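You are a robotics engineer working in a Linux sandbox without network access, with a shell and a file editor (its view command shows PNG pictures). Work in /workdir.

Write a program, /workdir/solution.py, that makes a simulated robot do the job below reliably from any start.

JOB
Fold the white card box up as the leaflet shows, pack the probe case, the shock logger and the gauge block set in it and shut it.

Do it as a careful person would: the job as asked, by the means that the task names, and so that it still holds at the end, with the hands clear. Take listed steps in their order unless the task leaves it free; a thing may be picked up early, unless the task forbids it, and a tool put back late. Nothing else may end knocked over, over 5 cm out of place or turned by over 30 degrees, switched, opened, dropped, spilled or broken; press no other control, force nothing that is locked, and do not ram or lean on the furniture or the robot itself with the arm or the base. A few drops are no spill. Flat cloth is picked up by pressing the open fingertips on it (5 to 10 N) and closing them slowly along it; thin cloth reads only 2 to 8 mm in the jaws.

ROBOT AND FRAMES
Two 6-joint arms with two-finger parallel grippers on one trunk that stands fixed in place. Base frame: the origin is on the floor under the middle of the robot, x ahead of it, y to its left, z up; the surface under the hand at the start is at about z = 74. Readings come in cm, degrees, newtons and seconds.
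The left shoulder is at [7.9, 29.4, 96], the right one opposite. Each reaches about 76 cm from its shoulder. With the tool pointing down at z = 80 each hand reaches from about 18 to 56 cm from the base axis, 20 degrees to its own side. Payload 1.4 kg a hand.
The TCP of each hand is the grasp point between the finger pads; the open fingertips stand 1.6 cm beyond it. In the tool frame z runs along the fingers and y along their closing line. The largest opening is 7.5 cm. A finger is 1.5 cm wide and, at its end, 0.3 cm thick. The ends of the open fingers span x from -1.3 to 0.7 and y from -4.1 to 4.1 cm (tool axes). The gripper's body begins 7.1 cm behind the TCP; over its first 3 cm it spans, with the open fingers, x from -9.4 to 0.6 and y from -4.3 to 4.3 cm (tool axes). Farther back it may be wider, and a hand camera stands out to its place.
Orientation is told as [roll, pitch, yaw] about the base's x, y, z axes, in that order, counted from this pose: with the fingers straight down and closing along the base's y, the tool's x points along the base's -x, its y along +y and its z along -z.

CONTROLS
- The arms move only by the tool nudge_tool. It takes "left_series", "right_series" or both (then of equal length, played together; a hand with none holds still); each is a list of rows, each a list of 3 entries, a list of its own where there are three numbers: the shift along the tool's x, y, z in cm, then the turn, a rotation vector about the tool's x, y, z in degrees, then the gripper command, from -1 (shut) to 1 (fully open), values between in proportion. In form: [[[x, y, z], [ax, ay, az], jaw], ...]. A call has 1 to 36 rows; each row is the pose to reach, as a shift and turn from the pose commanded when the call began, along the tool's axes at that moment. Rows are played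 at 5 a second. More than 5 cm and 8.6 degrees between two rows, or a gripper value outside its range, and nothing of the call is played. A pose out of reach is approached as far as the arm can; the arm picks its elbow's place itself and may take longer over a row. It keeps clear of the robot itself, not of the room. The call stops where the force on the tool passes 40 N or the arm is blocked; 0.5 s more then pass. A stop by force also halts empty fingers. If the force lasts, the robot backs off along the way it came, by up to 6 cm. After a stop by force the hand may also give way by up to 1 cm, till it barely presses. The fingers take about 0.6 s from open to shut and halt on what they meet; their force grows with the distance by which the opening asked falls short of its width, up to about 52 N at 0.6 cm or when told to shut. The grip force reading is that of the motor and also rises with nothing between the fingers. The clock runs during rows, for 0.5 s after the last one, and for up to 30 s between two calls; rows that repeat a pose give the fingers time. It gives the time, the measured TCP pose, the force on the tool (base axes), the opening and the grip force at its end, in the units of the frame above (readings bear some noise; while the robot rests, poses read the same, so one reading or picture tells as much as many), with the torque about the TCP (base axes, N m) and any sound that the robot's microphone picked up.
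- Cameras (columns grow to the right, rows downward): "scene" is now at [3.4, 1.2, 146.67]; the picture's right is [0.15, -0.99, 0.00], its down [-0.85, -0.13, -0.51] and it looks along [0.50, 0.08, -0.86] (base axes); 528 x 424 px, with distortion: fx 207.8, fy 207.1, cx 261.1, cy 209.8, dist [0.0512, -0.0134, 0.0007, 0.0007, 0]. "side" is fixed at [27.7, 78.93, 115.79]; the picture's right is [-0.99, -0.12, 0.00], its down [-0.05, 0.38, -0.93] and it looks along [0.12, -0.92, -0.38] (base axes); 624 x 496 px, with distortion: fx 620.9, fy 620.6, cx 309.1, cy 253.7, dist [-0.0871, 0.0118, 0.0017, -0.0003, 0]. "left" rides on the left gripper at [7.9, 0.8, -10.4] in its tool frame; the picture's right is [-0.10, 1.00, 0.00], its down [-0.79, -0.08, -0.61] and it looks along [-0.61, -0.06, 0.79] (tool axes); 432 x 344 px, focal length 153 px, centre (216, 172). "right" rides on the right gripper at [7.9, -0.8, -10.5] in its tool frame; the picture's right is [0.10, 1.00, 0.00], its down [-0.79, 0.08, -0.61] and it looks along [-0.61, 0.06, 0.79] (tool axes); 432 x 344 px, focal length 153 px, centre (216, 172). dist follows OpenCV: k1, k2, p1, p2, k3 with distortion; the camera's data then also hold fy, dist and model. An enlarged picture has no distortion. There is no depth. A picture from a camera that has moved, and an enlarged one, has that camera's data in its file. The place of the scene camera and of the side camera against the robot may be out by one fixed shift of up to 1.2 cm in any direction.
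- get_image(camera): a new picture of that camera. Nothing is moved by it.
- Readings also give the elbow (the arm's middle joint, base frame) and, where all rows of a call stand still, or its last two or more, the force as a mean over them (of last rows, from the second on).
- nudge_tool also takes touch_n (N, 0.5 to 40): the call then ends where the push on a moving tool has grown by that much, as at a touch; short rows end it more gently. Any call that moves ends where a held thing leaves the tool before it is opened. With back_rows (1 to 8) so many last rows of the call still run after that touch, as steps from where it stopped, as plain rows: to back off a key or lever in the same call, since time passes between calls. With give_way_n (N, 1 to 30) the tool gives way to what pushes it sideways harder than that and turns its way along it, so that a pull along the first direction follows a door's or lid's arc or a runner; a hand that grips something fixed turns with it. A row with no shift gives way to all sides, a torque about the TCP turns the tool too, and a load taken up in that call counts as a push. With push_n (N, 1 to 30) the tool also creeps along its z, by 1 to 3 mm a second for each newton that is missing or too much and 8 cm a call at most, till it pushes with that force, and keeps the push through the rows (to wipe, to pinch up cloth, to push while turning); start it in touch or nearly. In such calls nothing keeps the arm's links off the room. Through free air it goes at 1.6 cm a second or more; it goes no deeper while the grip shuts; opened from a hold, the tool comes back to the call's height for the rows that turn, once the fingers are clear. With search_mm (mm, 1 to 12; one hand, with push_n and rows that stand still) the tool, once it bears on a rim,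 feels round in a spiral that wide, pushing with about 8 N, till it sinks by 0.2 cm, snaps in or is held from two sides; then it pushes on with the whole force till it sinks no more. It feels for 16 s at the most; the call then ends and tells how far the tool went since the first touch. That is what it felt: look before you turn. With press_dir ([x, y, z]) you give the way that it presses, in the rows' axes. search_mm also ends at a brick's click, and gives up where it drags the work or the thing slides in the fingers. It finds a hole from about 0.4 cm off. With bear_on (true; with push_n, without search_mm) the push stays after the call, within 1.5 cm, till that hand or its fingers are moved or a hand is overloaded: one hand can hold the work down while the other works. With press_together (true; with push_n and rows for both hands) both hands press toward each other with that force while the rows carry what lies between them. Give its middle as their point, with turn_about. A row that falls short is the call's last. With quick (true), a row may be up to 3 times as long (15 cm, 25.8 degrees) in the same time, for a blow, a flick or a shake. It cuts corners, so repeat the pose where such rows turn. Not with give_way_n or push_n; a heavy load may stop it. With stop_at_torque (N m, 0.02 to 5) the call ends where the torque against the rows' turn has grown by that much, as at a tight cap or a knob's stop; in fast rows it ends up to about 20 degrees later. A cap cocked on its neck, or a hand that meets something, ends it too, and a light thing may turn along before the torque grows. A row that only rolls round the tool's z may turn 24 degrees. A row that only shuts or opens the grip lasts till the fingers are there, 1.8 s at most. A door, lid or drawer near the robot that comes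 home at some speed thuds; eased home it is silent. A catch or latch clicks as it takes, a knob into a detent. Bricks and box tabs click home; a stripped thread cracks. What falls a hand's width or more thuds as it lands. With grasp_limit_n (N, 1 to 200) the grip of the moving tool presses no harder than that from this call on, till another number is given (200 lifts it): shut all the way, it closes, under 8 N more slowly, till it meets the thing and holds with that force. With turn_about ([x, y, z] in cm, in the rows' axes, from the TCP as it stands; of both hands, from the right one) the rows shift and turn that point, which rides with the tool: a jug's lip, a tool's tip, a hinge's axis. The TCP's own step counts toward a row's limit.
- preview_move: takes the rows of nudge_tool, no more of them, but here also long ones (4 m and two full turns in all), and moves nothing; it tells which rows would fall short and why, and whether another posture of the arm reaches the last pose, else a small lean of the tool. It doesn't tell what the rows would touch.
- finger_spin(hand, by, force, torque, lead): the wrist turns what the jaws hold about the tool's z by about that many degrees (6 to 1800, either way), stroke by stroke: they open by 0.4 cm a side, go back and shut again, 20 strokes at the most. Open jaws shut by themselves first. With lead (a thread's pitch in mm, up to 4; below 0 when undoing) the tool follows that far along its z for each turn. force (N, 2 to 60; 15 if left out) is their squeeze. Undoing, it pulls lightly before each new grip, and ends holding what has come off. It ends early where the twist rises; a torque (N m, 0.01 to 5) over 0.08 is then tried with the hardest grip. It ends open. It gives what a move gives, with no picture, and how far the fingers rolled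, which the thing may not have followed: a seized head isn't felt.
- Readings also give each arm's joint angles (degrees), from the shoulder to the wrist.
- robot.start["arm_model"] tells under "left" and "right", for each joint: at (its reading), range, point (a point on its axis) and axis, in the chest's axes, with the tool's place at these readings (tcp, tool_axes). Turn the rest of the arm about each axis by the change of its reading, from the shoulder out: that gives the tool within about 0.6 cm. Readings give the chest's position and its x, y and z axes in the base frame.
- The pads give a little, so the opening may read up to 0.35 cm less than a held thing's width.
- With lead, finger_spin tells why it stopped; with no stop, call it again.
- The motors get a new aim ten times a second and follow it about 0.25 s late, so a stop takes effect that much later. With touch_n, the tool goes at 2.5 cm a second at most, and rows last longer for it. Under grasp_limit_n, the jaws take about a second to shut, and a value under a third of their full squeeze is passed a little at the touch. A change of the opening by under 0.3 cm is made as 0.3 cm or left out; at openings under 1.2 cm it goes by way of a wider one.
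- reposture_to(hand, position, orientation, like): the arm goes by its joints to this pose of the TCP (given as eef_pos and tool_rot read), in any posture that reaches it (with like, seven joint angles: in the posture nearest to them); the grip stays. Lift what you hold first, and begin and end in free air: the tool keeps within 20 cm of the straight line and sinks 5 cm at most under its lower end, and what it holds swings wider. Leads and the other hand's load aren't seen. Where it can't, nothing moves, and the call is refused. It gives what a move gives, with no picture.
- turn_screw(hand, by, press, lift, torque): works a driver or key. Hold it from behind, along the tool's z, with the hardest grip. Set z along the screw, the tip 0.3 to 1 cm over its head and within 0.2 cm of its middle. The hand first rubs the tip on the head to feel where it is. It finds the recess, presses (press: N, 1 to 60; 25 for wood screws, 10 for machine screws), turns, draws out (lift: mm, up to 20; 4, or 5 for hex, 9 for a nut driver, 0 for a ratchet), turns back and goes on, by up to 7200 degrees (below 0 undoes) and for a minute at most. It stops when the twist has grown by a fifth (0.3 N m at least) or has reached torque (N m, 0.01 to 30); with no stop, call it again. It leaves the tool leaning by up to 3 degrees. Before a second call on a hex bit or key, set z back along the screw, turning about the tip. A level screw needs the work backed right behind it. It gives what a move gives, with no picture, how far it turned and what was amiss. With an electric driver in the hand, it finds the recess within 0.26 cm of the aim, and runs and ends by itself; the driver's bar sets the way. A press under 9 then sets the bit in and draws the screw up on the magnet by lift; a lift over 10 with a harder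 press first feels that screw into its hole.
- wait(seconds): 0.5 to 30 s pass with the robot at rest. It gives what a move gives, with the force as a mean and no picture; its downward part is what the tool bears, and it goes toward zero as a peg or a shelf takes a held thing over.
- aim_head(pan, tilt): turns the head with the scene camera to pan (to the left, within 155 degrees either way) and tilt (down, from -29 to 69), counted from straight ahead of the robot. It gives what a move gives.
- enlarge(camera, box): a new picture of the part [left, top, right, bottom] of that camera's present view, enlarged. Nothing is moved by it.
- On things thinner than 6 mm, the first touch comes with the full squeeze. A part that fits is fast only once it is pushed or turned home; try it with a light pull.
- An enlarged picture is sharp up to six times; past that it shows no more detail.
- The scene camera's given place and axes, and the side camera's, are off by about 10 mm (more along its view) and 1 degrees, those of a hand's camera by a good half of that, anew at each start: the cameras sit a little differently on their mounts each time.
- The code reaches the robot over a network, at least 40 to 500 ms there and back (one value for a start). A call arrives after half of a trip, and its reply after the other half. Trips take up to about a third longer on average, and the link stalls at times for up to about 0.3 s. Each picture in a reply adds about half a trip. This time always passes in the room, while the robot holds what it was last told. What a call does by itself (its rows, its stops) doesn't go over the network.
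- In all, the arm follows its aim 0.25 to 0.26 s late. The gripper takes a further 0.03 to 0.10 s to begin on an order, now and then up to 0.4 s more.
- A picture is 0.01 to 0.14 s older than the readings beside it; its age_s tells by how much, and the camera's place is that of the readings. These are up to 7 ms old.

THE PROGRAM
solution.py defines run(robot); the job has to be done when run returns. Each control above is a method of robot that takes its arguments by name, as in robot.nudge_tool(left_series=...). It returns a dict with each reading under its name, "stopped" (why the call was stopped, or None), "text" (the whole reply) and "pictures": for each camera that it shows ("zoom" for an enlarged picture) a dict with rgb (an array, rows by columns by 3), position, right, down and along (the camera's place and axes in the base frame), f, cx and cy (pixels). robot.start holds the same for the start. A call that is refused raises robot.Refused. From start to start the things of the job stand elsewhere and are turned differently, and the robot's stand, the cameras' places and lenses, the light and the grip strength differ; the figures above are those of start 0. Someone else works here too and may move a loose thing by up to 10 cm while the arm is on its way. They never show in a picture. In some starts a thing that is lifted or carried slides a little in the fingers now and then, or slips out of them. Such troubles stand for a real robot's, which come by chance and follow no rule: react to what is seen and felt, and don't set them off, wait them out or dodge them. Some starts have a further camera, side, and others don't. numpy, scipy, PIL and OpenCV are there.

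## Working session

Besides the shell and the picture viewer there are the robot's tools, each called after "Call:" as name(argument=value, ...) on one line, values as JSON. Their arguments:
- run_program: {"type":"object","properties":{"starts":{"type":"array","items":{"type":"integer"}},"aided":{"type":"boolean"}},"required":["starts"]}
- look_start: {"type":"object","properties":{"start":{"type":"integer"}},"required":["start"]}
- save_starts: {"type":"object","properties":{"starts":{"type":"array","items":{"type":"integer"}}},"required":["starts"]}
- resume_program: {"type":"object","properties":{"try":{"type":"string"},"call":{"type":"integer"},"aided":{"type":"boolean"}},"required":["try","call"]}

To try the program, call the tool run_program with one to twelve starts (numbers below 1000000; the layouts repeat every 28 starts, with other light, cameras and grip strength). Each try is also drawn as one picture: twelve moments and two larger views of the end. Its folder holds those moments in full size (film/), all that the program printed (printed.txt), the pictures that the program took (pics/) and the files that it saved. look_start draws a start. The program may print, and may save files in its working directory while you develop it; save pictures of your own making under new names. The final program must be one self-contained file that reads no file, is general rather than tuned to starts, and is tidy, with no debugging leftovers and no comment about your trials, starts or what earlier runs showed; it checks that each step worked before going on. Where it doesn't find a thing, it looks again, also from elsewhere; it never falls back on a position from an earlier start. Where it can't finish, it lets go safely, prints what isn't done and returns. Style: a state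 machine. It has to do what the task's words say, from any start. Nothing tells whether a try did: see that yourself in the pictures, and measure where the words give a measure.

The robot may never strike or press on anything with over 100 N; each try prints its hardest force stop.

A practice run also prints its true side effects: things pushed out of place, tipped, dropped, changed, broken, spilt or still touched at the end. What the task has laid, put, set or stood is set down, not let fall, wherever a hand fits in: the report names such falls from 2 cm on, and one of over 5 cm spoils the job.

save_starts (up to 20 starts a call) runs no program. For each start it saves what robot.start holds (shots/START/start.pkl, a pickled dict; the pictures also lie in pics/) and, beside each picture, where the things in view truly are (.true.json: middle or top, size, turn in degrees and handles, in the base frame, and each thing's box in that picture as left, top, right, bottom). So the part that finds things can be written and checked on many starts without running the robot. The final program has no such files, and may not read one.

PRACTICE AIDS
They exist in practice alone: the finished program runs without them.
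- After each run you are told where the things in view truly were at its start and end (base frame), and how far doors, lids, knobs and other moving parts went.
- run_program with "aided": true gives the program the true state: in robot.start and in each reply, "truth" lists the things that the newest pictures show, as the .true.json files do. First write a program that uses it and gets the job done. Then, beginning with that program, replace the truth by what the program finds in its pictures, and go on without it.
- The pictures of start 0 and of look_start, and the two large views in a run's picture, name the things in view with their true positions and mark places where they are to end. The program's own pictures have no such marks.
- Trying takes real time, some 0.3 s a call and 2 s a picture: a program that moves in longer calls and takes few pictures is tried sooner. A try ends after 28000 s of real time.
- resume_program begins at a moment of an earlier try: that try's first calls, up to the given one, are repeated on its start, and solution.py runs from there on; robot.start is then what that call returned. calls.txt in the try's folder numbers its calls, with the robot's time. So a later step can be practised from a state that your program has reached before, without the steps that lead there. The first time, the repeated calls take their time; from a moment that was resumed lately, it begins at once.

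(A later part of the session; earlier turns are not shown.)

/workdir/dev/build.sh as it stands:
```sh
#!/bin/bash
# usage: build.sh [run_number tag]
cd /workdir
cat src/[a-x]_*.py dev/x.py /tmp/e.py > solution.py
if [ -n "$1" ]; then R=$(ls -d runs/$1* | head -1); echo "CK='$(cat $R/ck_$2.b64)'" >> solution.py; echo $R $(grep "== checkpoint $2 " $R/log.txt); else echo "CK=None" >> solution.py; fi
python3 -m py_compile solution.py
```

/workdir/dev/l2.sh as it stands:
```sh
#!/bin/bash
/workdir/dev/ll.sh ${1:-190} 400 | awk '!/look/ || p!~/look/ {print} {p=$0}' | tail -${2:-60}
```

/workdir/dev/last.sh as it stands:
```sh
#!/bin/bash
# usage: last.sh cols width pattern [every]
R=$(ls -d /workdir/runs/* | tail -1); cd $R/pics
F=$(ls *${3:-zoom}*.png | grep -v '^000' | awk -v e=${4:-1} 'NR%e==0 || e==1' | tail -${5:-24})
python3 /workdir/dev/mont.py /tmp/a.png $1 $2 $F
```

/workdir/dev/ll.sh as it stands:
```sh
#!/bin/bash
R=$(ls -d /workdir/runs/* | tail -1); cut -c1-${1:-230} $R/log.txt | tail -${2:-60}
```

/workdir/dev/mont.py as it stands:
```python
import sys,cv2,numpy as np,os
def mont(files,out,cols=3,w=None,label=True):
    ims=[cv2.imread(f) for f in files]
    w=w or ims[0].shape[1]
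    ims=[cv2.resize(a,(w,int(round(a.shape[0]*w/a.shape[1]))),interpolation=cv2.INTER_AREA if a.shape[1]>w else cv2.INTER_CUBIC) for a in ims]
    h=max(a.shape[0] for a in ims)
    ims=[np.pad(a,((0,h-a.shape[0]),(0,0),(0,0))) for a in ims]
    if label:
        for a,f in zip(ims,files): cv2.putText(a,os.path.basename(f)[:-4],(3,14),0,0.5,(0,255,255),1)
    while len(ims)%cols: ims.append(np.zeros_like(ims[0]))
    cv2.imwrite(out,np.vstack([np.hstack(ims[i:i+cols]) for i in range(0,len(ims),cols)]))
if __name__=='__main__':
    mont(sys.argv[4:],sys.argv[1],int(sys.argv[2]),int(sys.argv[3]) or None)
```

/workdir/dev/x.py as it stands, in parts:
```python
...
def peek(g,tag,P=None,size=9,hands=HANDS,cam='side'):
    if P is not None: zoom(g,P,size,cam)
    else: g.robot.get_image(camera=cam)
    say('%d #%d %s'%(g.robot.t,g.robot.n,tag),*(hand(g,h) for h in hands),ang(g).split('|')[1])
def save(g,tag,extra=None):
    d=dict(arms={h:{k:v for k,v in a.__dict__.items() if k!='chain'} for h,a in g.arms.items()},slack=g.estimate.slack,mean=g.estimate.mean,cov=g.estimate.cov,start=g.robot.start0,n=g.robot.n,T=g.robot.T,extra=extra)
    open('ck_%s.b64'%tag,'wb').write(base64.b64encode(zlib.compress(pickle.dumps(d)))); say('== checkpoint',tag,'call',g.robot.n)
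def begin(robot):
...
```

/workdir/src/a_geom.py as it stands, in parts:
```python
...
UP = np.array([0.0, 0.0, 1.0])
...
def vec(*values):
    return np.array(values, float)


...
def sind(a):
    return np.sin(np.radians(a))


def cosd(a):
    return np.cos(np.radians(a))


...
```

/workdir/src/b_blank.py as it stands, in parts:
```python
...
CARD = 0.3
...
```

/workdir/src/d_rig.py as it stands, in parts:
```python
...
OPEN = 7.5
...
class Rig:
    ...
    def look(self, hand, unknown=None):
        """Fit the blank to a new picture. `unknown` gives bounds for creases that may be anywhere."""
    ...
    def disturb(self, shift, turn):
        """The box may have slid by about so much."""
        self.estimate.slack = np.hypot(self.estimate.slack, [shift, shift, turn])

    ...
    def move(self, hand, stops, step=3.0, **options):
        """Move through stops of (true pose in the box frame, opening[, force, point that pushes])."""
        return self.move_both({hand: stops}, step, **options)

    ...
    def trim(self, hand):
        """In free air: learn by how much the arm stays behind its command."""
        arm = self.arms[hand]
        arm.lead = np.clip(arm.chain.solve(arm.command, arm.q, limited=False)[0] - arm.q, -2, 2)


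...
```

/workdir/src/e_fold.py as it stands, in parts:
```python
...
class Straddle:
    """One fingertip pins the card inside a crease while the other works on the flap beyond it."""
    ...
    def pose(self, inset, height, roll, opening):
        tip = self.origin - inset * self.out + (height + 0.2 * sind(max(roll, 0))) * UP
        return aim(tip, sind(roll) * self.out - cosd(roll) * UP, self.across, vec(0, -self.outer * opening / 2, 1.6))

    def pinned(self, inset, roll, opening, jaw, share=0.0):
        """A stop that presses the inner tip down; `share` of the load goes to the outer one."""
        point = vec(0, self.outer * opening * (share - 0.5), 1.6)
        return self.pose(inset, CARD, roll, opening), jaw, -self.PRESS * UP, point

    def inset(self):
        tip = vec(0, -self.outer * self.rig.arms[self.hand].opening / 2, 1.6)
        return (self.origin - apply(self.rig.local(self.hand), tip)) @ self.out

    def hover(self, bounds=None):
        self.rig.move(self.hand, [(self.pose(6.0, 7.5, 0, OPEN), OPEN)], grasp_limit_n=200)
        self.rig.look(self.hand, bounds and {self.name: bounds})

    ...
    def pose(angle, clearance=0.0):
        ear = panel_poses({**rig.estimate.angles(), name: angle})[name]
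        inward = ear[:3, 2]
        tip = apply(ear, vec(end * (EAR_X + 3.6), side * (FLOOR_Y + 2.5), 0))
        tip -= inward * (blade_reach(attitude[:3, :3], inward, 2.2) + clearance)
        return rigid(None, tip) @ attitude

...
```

Call:
resume_program(try="032_start0", call=144, aided=true)

```text
start 0: the program ran to its end; ended at 323 s after 24 calls; force stops 0; side effects: cal box is still touched; cal box inner is still touched; picture: runs/034_start0/film.png
truly, at the start (base frame, cm): white card box middle [39.1, -13.5, 74.1], turned 180.0 degrees; probe case middle [40.9, 23.1, 75.4], turned -91.0 degrees; white card box inside top [39.1, -13.7, 74.3], turned 180.0 degrees; shock logger middle [33.2, 22.9, 75.4], turned -84.0 degrees; gauge block set middle [48.6, 23.4, 75.3], turned -86.0 degrees; white card box right front ear middle [27.6, -2.6, 74.1], turned to -0.0 degrees (shut 90.0, open 0.0); white card box right side middle [27.5, -13.4, 74.1], turned to 0.0 degrees (shut 90.0, open 0.0); white card box front wall middle [39.2, -2.9, 74.1], turned to -0.0 degrees (shut 90.0, open 0.0); white card box wall top middle [39.2, -0.1, 74.1], turned to -0.0 degrees (shut 90.0, open 0.0); goods tray middle [40.9, 23.1, 74.5], turned -88.0 degrees; white card box inner wall middle [39.2, 2.7, 74.1], turned to 0.0 degrees (shut 90.0, open 0.0); white card box right back ear middle [27.4, -24.0, 74.1], turned to 0.0 degrees (shut 90.0, open 0.0); white card box back wall middle [39.0, -24.1, 74.1], turned to -0.0 degrees (shut 90.0, open 0.0); white card box left front ear middle [50.8, -2.8, 74.1], turned to -0.0 degrees (shut 90.0, open 0.0); white card box left side middle [50.7, -13.6, 74.1], turned to 0.0 degrees (shut 90.0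, open 0.0); white card box right lid wing middle [28.3, -34.4, 74.1], turned to 0.0 degrees (shut 90.0, open 0.0)
truly, at the end (base frame, cm): white card box middle [40.9, -15.4, 74.1], turned 179.0 degrees; probe case middle [40.9, 23.1, 75.4], turned -91.0 degrees; white card box inside top [40.9, -15.6, 74.3], turned 179.0 degrees; shock logger middle [33.2, 22.9, 75.4], turned -84.0 degrees; gauge block set middle [48.6, 23.4, 75.3], turned -86.0 degrees; white card box inner wall middle [41.0, -8.5, 81.9], turned to 0.8 degrees (shut 90.0, open 0.0); white card box back wall middle [40.8, -26.0, 74.2], turned to 0.2 degrees (shut 90.0, open 0.0); white card box wall top middle [41.0, -7.4, 79.4], turned to 22.3 degrees (shut 90.0, open 0.0); white card box front wall middle [41.0, -7.3, 76.6], turned to 90.5 degrees (shut 90.0, open 0.0); white card box right front ear middle [32.7, -7.9, 77.9], turned to 97.9 degrees (shut 90.0, open 0.0); white card box left back ear middle [51.2, -26.1, 76.2], turned to -0.1 degrees (shut 90.0, open 0.0); white card box left front ear middle [49.1, -8.1, 77.8], turned to 97.7 degrees (shut 90.0, open 0.0); white card box right back ear middle [30.1, -25.8, 76.1], turned to 0.1 degrees (shut 90.0, open 0.0); white card box left side middle [51.4, -15.6, 76.2], turned to 56.9 degrees (shut 90.0, open 0.0); white card box right side middle [30.3, -15.2, 76.1], turned to 52.7 degrees (shut 90.0, open 0.0); white card box lid middle [40.6, -36.1, 74.2], turned to -0.2 degrees (shut 90.0, open 0.0)
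truly, parts that move: white card box right front ear turns from 90 (shut) to 0 (open) degrees: -0 at the start, -0 to 144.7 on the way, 97.9 at the end; white card box right side turns from 90 (shut) to 0 (open) degrees: 0 at the start, 0 to 65 on the way, 52.7 at the end; white card box front wall turns from 90 (shut) to 0 (open) degrees: -0 at the start, -0 to 113.4 on the way, 90.5 at the end; white card box wall top turns from 90 (shut) to 0 (open) degrees: -0 at the start, -0 to 41.3 on the way, 22.3 at the end; white card box inner wall turns from 90 (shut) to 0 (open) degrees: 0 at the start, 0 to 8.2 on the way, 0.8 at the end; white card box right back ear turns from 90 (shut) to 0 (open) degrees: 0 at the start, 0 to 0.1 on the way, 0.1 at the end; white card box back wall turns from 90 (shut) to 0 (open) degrees: -0 at the start, -0 to 0.2 on the way, 0.2 at the end; white card box left front ear turns from 90 (shut) to 0 (open) degrees: -0 at the start, -0 to 150.5 on the way, 97.7 at the end
```

```bash
cd /workdir; dev/l2.sh; dev/last.sh 5 280 zoom 1 10
```

```text
294 #146 look l m0.68/125 box 40.9 -15.4 y89 t0 (+0.0 +0.0 +1)| T=20(0) I=0(23) s+=65(69) fe+=70 s-=66(74) fe-=73
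300 #150 60 [13.5  0.   5.5] l tips [14.4  0.4  4.3] [14.4  0.4  4.3] w0.0 g37 F[4 1 0]  F=14(0) T=41(0) I=8(23) s+=65(69) fe+=70 s-=66(74) fe-=73
303 #152 90 [9.1 0.  6.5] l tips [10.9  0.6  4.9] [10.9  0.6  4.9] w0.0 g37 F[6 5 1]  F=56(0) T=27(0) I=2(23) s+=64(69) fe+=71 s-=66(74) fe-=73
306 #154 105 [7.5 0.  5.7] l tips [13.   0.7  3.3] [8.  0.5 5.5] w5.5 g0 F[3 1 7]  F=89(0) T=25(0) I=1(23) s+=63(69) fe+=96(71) s-=66(74) fe-=96(71)
308 #156 120 [6.6 0.  4.8] l tips [12.2  0.6  3.2] [7.1 0.5 5.3] w5.5 g0 F[ 4  3 10]  F=100(0) T=26(0) I=1(23) s+=64(69) fe+=114(71) s-=66(74) fe-=117(71)
310 #158 135 [6.3 0.  3.8] l tips [11.1  0.6  3.6] [6.8 0.5 5.1] w4.5 g1 F[ 1  3 14]  F=103(0) T=31(0) I=1(23) s+=61(69) fe+=124(71) s-=62(74) fe-=127(71)
312 #160 150 [6.3 0.  2.9] l tips [9.5 0.4 4.4] [6.6 0.3 5. ] w3.0 g1 F[ 1  4 14]  F=107(0) T=31(0) I=1(23) s+=58(69) fe+=132(71) s-=60(74) fe-=137(71)
314 #162 165 [6.7 0.  2.4] l tips [8.5 0.3 4.9] [6.6 0.3 5.1] w1.9 g1 F[ 1  4 12]  F=107(0) T=31(0) I=1(23) s+=56(69) fe+=128(71) s-=59(74) fe-=135(71)
316 #164 180 [7.3 0.  2.2] l tips [7.3 0.3 5.1] [6.3 0.3 5.2] w1.0 g0 F[3 4 9]  F=108(0) T=30(0) I=1(23) s+=54(69) fe+=129(71) s-=59(74) fe-=137(71)
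319 #166 shut l tips [5.9 0.2 4.9] [5.9 0.2 4.9] w0.0 g40 F[-1  2 13]  F=113(0) T=30(0) I=1(23) s+=53(69) fe+=145(71) s-=56(74) fe-=150(71)
322 #168 free l tips [9.9 0.4 8.2] [6.9 0.3 8.1] w3.0 g0 F[ 1  0 -1]  F=90(0) T=22(0) I=1(23) s+=53(69) fe+=98(71) s-=57(74) fe-=98(71)
== checkpoint front call 168
```

View /tmp/a.png

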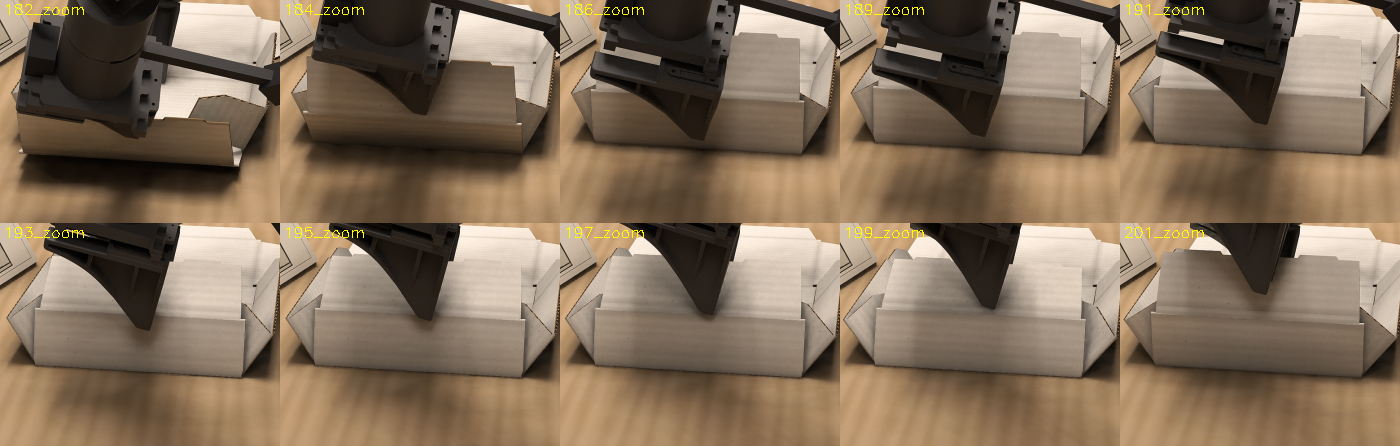

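```bash
cd /workdir
cat > /tmp/e.py <<'E'
def run(robot):
    g=begin(robot); rb=g.robot; h='right'; a=g.arms[h]
    def crush(s,Fs,R=3.2,dd=5.2):
        s.hover()
        def at(th,dd,F=0,pin=12):
            o=vec(R*cosd(th)+.15*sind(th),.15+R*sind(th)-.15*cosd(th)); d=o-[-dd,.3]; w=np.linalg.norm(d); roll=np.degrees(np.arctan2(d[1],d[0]))
            return s.pose(dd,CARD,roll,w),w,-(F+pin)*UP,vec(0,s.outer*w*(F/(F+pin)-.5),1.6)
        g.move(h,[(s.pose(dd-.6,7,0,OPEN),OPEN),(s.pose(dd-.6,5.6,0,OPEN),OPEN)],2); g.trim(h); g.look(h)
        g.move(h,[(s.pose(dd-.6,1.5,8,OPEN),OPEN),(s.pose(dd,CARD,12,OPEN),OPEN),s.pinned(dd,12,OPEN,OPEN)],1,grasp_limit_n=200)
        dd=s.inset()
        g.move(h,[s.pinned(dd,18,6.8,6.8),at(95,dd,0,16),at(108,dd,1,15),at(122,dd,2,14),at(135,dd,4,12)],.7); peek(g,'135',s.origin+UP,7,[h])
        for F,th in Fs:
            g.move(h,[at(th,dd,F,4)],.5); peek(g,'F%d'%F,s.origin+UP,7,[h])
        p=at(th,dd)
        g.move(h,[(p[0],p[1]),(s.pose(dd,.9,30,OPEN),OPEN),(s.pose(dd,.9,30,OPEN),OPEN),(s.pose(dd+1,5,20,OPEN),OPEN)],1); g.disturb(1,3)
        s.hover((30,110))
    crush(Straddle(g,h,'side+',-2,4.9,[-1,0,0]),[(10,142),(16,148)])
    crush(Straddle(g,h,'side-',-2,4.9,[-1,0,0]),[(10,142),(16,148),(22,152)])
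    save(g,'sides')
E
dev/build.sh 032 sides
```

```text
runs/032_start0 == checkpoint sides call 95
```

Call:
resume_program(try="032_start0", call=95, aided=true)

```text
start 0: the program ran to its end; ended at 234 s after 31 calls; force stops 1, the hardest at 40 N; side effects: none; picture: runs/035_start0/film.png
truly, at the start (base frame, cm): white card box middle [39.1, -13.5, 74.1], turned 180.0 degrees; probe case middle [40.9, 23.1, 75.4], turned -91.0 degrees; white card box inside top [39.1, -13.7, 74.3], turned 180.0 degrees; shock logger middle [33.2, 22.9, 75.4], turned -84.0 degrees; gauge block set middle [48.6, 23.4, 75.3], turned -86.0 degrees; white card box right front ear middle [27.6, -2.6, 74.1], turned to -0.0 degrees (shut 90.0, open 0.0); white card box right side middle [27.5, -13.4, 74.1], turned to 0.0 degrees (shut 90.0, open 0.0); white card box front wall middle [39.2, -2.9, 74.1], turned to -0.0 degrees (shut 90.0, open 0.0); white card box wall top middle [39.2, -0.1, 74.1], turned to -0.0 degrees (shut 90.0, open 0.0); goods tray middle [40.9, 23.1, 74.5], turned -88.0 degrees; white card box inner wall middle [39.2, 2.7, 74.1], turned to 0.0 degrees (shut 90.0, open 0.0); white card box right back ear middle [27.4, -24.0, 74.1], turned to 0.0 degrees (shut 90.0, open 0.0); white card box back wall middle [39.0, -24.1, 74.1], turned to -0.0 degrees (shut 90.0, open 0.0); white card box left front ear middle [50.8, -2.8, 74.1], turned to -0.0 degrees (shut 90.0, open 0.0); white card box left side middle [50.7, -13.6, 74.1], turned to 0.0 degrees (shut 90.0, open 0.0); white card box right lid wing middle [28.3, -34.4, 74.1], turned to 0.0 degrees (shut 90.0, open 0.0)
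truly, at the end (base frame, cm): white card box middle [40.7, -14.3, 74.1], turned -180.0 degrees; probe case middle [40.9, 23.1, 75.4], turned -91.0 degrees; white card box inside top [40.7, -14.5, 74.3], turned -180.0 degrees; shock logger middle [33.2, 22.9, 75.4], turned -84.0 degrees; gauge block set middle [48.6, 23.4, 75.3], turned -86.0 degrees; white card box left side middle [50.3, -14.3, 76.6], turned to 79.7 degrees (shut 90.0, open 0.0); white card box left back ear middle [50.3, -24.9, 76.5], turned to -1.3 degrees (shut 90.0, open 0.0); white card box left front ear middle [50.3, -3.5, 76.6], turned to -1.2 degrees (shut 90.0, open 0.0); white card box back wall middle [40.7, -24.9, 74.2], turned to 0.0 degrees (shut 90.0, open 0.0); white card box front wall middle [40.7, -3.7, 74.2], turned to 0.0 degrees (shut 90.0, open 0.0); white card box right side middle [30.7, -14.3, 76.5], turned to 71.6 degrees (shut 90.0, open 0.0); white card box wall top middle [40.7, -0.9, 74.2], turned to -0.0 degrees (shut 90.0, open 0.0); white card box left lid wing middle [51.3, -35.3, 74.2], turned to 0.4 degrees (shut 90.0, open 0.0); leaflet middle [70.9, -15.2, 87.3], turned -106.0 degrees; white card box right back ear middle [30.7, -24.9, 76.5], turned to -0.8 degrees (shut 90.0, open 0.0); white card box lid middle [40.7, -35.0, 74.2], turned to -0.0 degrees (shut 90.0, open 0.0)
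truly, parts that move: white card box right front ear turns from 90 (shut) to 0 (open) degrees: -0 at the start, -0.8 to -0 on the way, -0.8 at the end; white card box right side turns from 90 (shut) to 0 (open) degrees: 0 at the start, 0 to 126.4 on the way, 71.6 at the end; white card box front wall turns from 90 (shut) to 0 (open) degrees: -0 at the start, -0 to 0.4 on the way, 0 at the end; white card box wall top turns from 90 (shut) to 0 (open) degrees: -0 at the start, -0.1 to -0 on the way, -0 at the end; white card box inner wall turns from 90 (shut) to 0 (open) degrees: 0 at the start, 0 to 0 on the way, -0 at the end; white card box right back ear turns from 90 (shut) to 0 (open) degrees: 0 at the start, -0.8 to 0.1 on the way, -0.8 at the end; white card box back wall turns from 90 (shut) to 0 (open) degrees: -0 at the start, -0 to 0.5 on the way, 0 at the end; white card box left front ear turns from 90 (shut) to 0 (open) degrees: -0 at the start, -2.6 to 0.4 on the way, -1.2 at the end
```

```bash
cd /workdir; dev/l2.sh; dev/last.sh 4 280 zoom 1 7
```

```text
187 #97 look r m0.91/105 box 40.4 -14.1 y90 t0 (-0.3 +0.6 -1)| s+=67 s-=72
196 #103 135 r tips [-0.9  7.7  2.8] [-1.   4.9  0.5] w3.6 g0 F[ 1  0 14]  s+=124(69) s-=72
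198 #105 F10 r tips [-1.   8.2  2.6] [-1.1  5.7  0.6] w3.2 g0 F[ 2  1 11]  s+=122(69) s-=72
201 #107 F16 r tips [-1.1  8.   2.3] [-1.1  5.7  0.5] w2.9 g0 F[ 1 -1 17]  s+=125(69) s-=72
206 #110 look r m0.91/115 box 42.2 -14.4 y89 t0 (-0.3 +0.5 -1)| s+=72 s-=72
218 #117 135 r tips [-1.5 -4.6 -0.1] [-1.5 -7.3  2.1] w3.5 g0 F[ 0  4 19]  s+=72 s-=123(73)
220 #119 F10 r tips [-1.6 -4.6 -0.1] [-1.6 -7.1  1.9] w3.2 g0 F[ 0  4 16]  s+=72 s-=127(73)
223 #121 F16 r tips [-1.6 -4.5 -0.2] [-1.6 -6.9  1.5] w2.9 g0 F[-1  4 21]  s+=72 s-=131(73)
225 #123 F22 r tips [-1.9 -4.1 -0.8] [-1.8 -6.3  0.6] w2.6 g1 F[ 0  4 26]  s+=72 s-=136(73) fe-=-3 be-=-3
233 #126 look r m0.92/114 box 40.7 -14.3 y90 t0 (-0.0 +0.8 +0)| s+=72 s-=80
== checkpoint sides call 126
```

View /tmp/a.png

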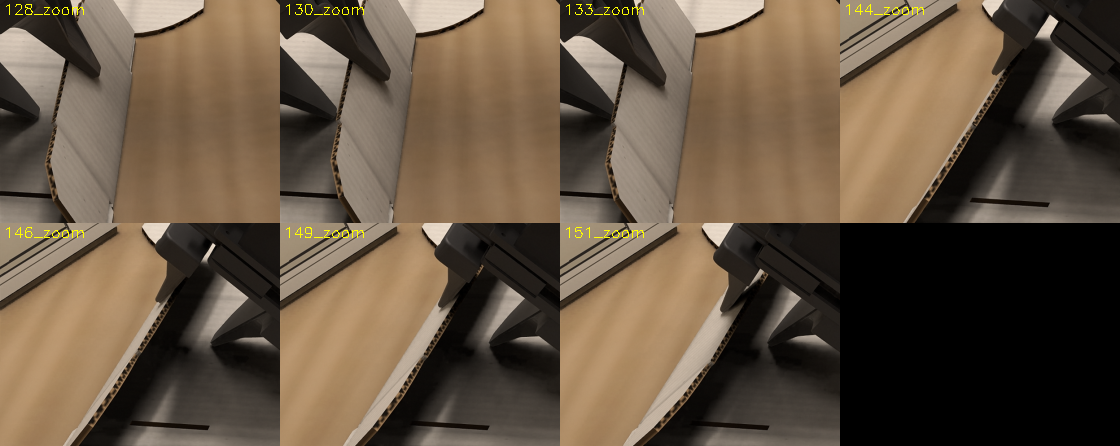

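```bash
cd /workdir; python3 - <<'E'
s=open('/tmp/e.py').read()
s=s.replace("""        for F,th in Fs:
            g.move(h,[at(th,dd,F,4)],.5); peek(g,'F%d'%F,s.origin+UP,7,[h])
        p=at(th,dd)
""","""        for F,roll,w in Fs:
            p=(s.pose(dd,CARD,roll,w),w,-F*UP,vec(0,s.outer*w/2,1.6))
            g.move(h,[p],.5); peek(g,'F%d'%F,s.origin+UP,7,[h])
""")
s=s.replace("[(10,142),(16,148)])","[(14,25,2.8),(14,15,2.6),(20,8,2.6)])").replace("[(10,142),(16,148),(22,152)])","[(14,25,2.8),(14,15,2.6),(20,8,2.6)])")
open('/tmp/e.py','w').write(s)
E
dev/build.sh 032 sides
```

```text
runs/032_start0 == checkpoint sides call 95
```

Call:
resume_program(try="032_start0", call=95, aided=true)

```text
start 0: the program ran to its end; ended at 238 s after 33 calls; force stops 0; side effects: none; picture: runs/036_start0/film.png
truly, at the start (base frame, cm): white card box middle [39.1, -13.5, 74.1], turned 180.0 degrees; probe case middle [40.9, 23.1, 75.4], turned -91.0 degrees; white card box inside top [39.1, -13.7, 74.3], turned 180.0 degrees; shock logger middle [33.2, 22.9, 75.4], turned -84.0 degrees; gauge block set middle [48.6, 23.4, 75.3], turned -86.0 degrees; white card box right front ear middle [27.6, -2.6, 74.1], turned to -0.0 degrees (shut 90.0, open 0.0); white card box right side middle [27.5, -13.4, 74.1], turned to 0.0 degrees (shut 90.0, open 0.0); white card box front wall middle [39.2, -2.9, 74.1], turned to -0.0 degrees (shut 90.0, open 0.0); white card box wall top middle [39.2, -0.1, 74.1], turned to -0.0 degrees (shut 90.0, open 0.0); goods tray middle [40.9, 23.1, 74.5], turned -88.0 degrees; white card box inner wall middle [39.2, 2.7, 74.1], turned to 0.0 degrees (shut 90.0, open 0.0); white card box right back ear middle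 [27.4, -24.0, 74.1], turned to 0.0 degrees (shut 90.0, open 0.0); white card box back wall middle [39.0, -24.1, 74.1], turned to -0.0 degrees (shut 90.0, open 0.0); white card box left front ear middle [50.8, -2.8, 74.1], turned to -0.0 degrees (shut 90.0, open 0.0); white card box left side middle [50.7, -13.6, 74.1], turned to 0.0 degrees (shut 90.0, open 0.0); white card box right lid wing middle [28.3, -34.4, 74.1], turned to 0.0 degrees (shut 90.0, open 0.0)
truly, at the end (base frame, cm): white card box middle [40.9, -14.4, 74.1], turned 180.0 degrees; probe case middle [40.9, 23.1, 75.4], turned -91.0 degrees; white card box inside top [40.9, -14.6, 74.3], turned 180.0 degrees; shock logger middle [33.2, 22.9, 75.4], turned -84.0 degrees; gauge block set middle [48.6, 23.4, 75.3], turned -86.0 degrees; white card box left side middle [50.5, -14.5, 76.6], turned to 79.0 degrees (shut 90.0, open 0.0); white card box left back ear middle [50.4, -25.1, 76.6], turned to -0.2 degrees (shut 90.0, open 0.0); white card box left front ear middle [50.6, -3.8, 76.6], turned to -0.2 degrees (shut 90.0, open 0.0); white card box back wall middle [40.8, -25.1, 74.2], turned to 0.1 degrees (shut 90.0, open 0.0); white card box front wall middle [40.9, -3.8, 74.2], turned to 0.1 degrees (shut 90.0, open 0.0); white card box right side middle [31.2, -14.4, 76.6], turned to 78.6 degrees (shut 90.0, open 0.0); white card box wall top middle [41.0, -1.0, 74.2], turned to -0.0 degrees (shut 90.0, open 0.0); leaflet middle [70.9, -15.2, 87.3], turned -106.0 degrees; white card box left lid wing middle [51.3, -35.5, 74.2], turned to 0.4 degrees (shut 90.0, open 0.0); white card box right back ear middle [31.1, -25.0, 76.5], turned to -0.8 degrees (shut 90.0, open 0.0); white card box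 inner wall middle [41.0, 1.7, 74.2], turned to -0.0 degrees (shut 90.0, open 0.0)
truly, parts that move: white card box right front ear turns from 90 (shut) to 0 (open) degrees: -0 at the start, -0.8 to -0 on the way, -0.8 at the end; white card box right side turns from 90 (shut) to 0 (open) degrees: 0 at the start, 0 to 134.6 on the way, 78.6 at the end; white card box front wall turns from 90 (shut) to 0 (open) degrees: -0 at the start, -0 to 0.2 on the way, 0.1 at the end; white card box wall top turns from 90 (shut) to 0 (open) degrees: -0 at the start, -0 to -0 on the way, -0 at the end; white card box inner wall turns from 90 (shut) to 0 (open) degrees: 0 at the start, 0 to 0 on the way, -0 at the end; white card box right back ear turns from 90 (shut) to 0 (open) degrees: 0 at the start, -0.8 to 0.1 on the way, -0.8 at the end; white card box back wall turns from 90 (shut) to 0 (open) degrees: -0 at the start, -0 to 0.1 on the way, 0.1 at the end; white card box left front ear turns from 90 (shut) to 0 (open) degrees: -0 at the start, -0.2 to -0 on the way, -0.2 at the end
```

```bash
cd /workdir; dev/l2.sh; dev/last.sh 4 280 zoom 1 8
```

```text
187 #97 look r m0.92/108 box 40.4 -14.1 y90 t0 (-0.3 +0.5 -1)| s+=67 s-=72
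196 #103 135 r tips [-1.   7.7  2.8] [-1.   4.9  0.5] w3.6 g0 F[ 0  4 14]  s+=125(69) s-=72
199 #105 F14 r tips [-1.   7.9  1.7] [-1.1  5.4  0.5] w2.8 g2 F[ 2  0 12]  s+=135(69) s-=72
201 #107 F14 r tips [-1.2  8.4  1.3] [-1.2  5.8  0.4] w2.8 g3 F[ 1  0 13]  s+=134(69) s-=72
204 #109 F20 r tips [-1.3  8.8  0.8] [-1.3  6.2  0.3] w2.6 g4 F[ 2  0 20]  s+=134(69) s-=72
210 #112 look r m0.87/111 box 42.7 -14.3 y89 t0 (-0.3 +0.5 -1)| s+=79 s-=72
222 #119 135 r tips [-1.6 -4.5 -0.1] [-1.6 -7.3  2.1] w3.6 g0 F[ 0  3 19]  s+=79 s-=123(73)
225 #121 F14 r tips [-1.5 -4.8 -0.1] [-1.5 -7.3  1.1] w2.8 g2 F[ 0  0 12]  s+=79 s-=133(73)
227 #123 F14 r tips [-1.5 -5.  -0.1] [-1.5 -7.7  0.7] w2.8 g3 F[-2  3 13]  s+=79 s-=134(73)
230 #125 F20 r tips [-1.4 -5.4 -0.2] [-1.4 -7.9  0.3] w2.5 g3 F[-1  0 18]  s+=79 s-=134(73)
237 #128 look r m0.90/104 box 40.9 -14.4 y90 t0 (+0.0 +0.7 +0)| s+=79 s-=79
== checkpoint sides call 128
```

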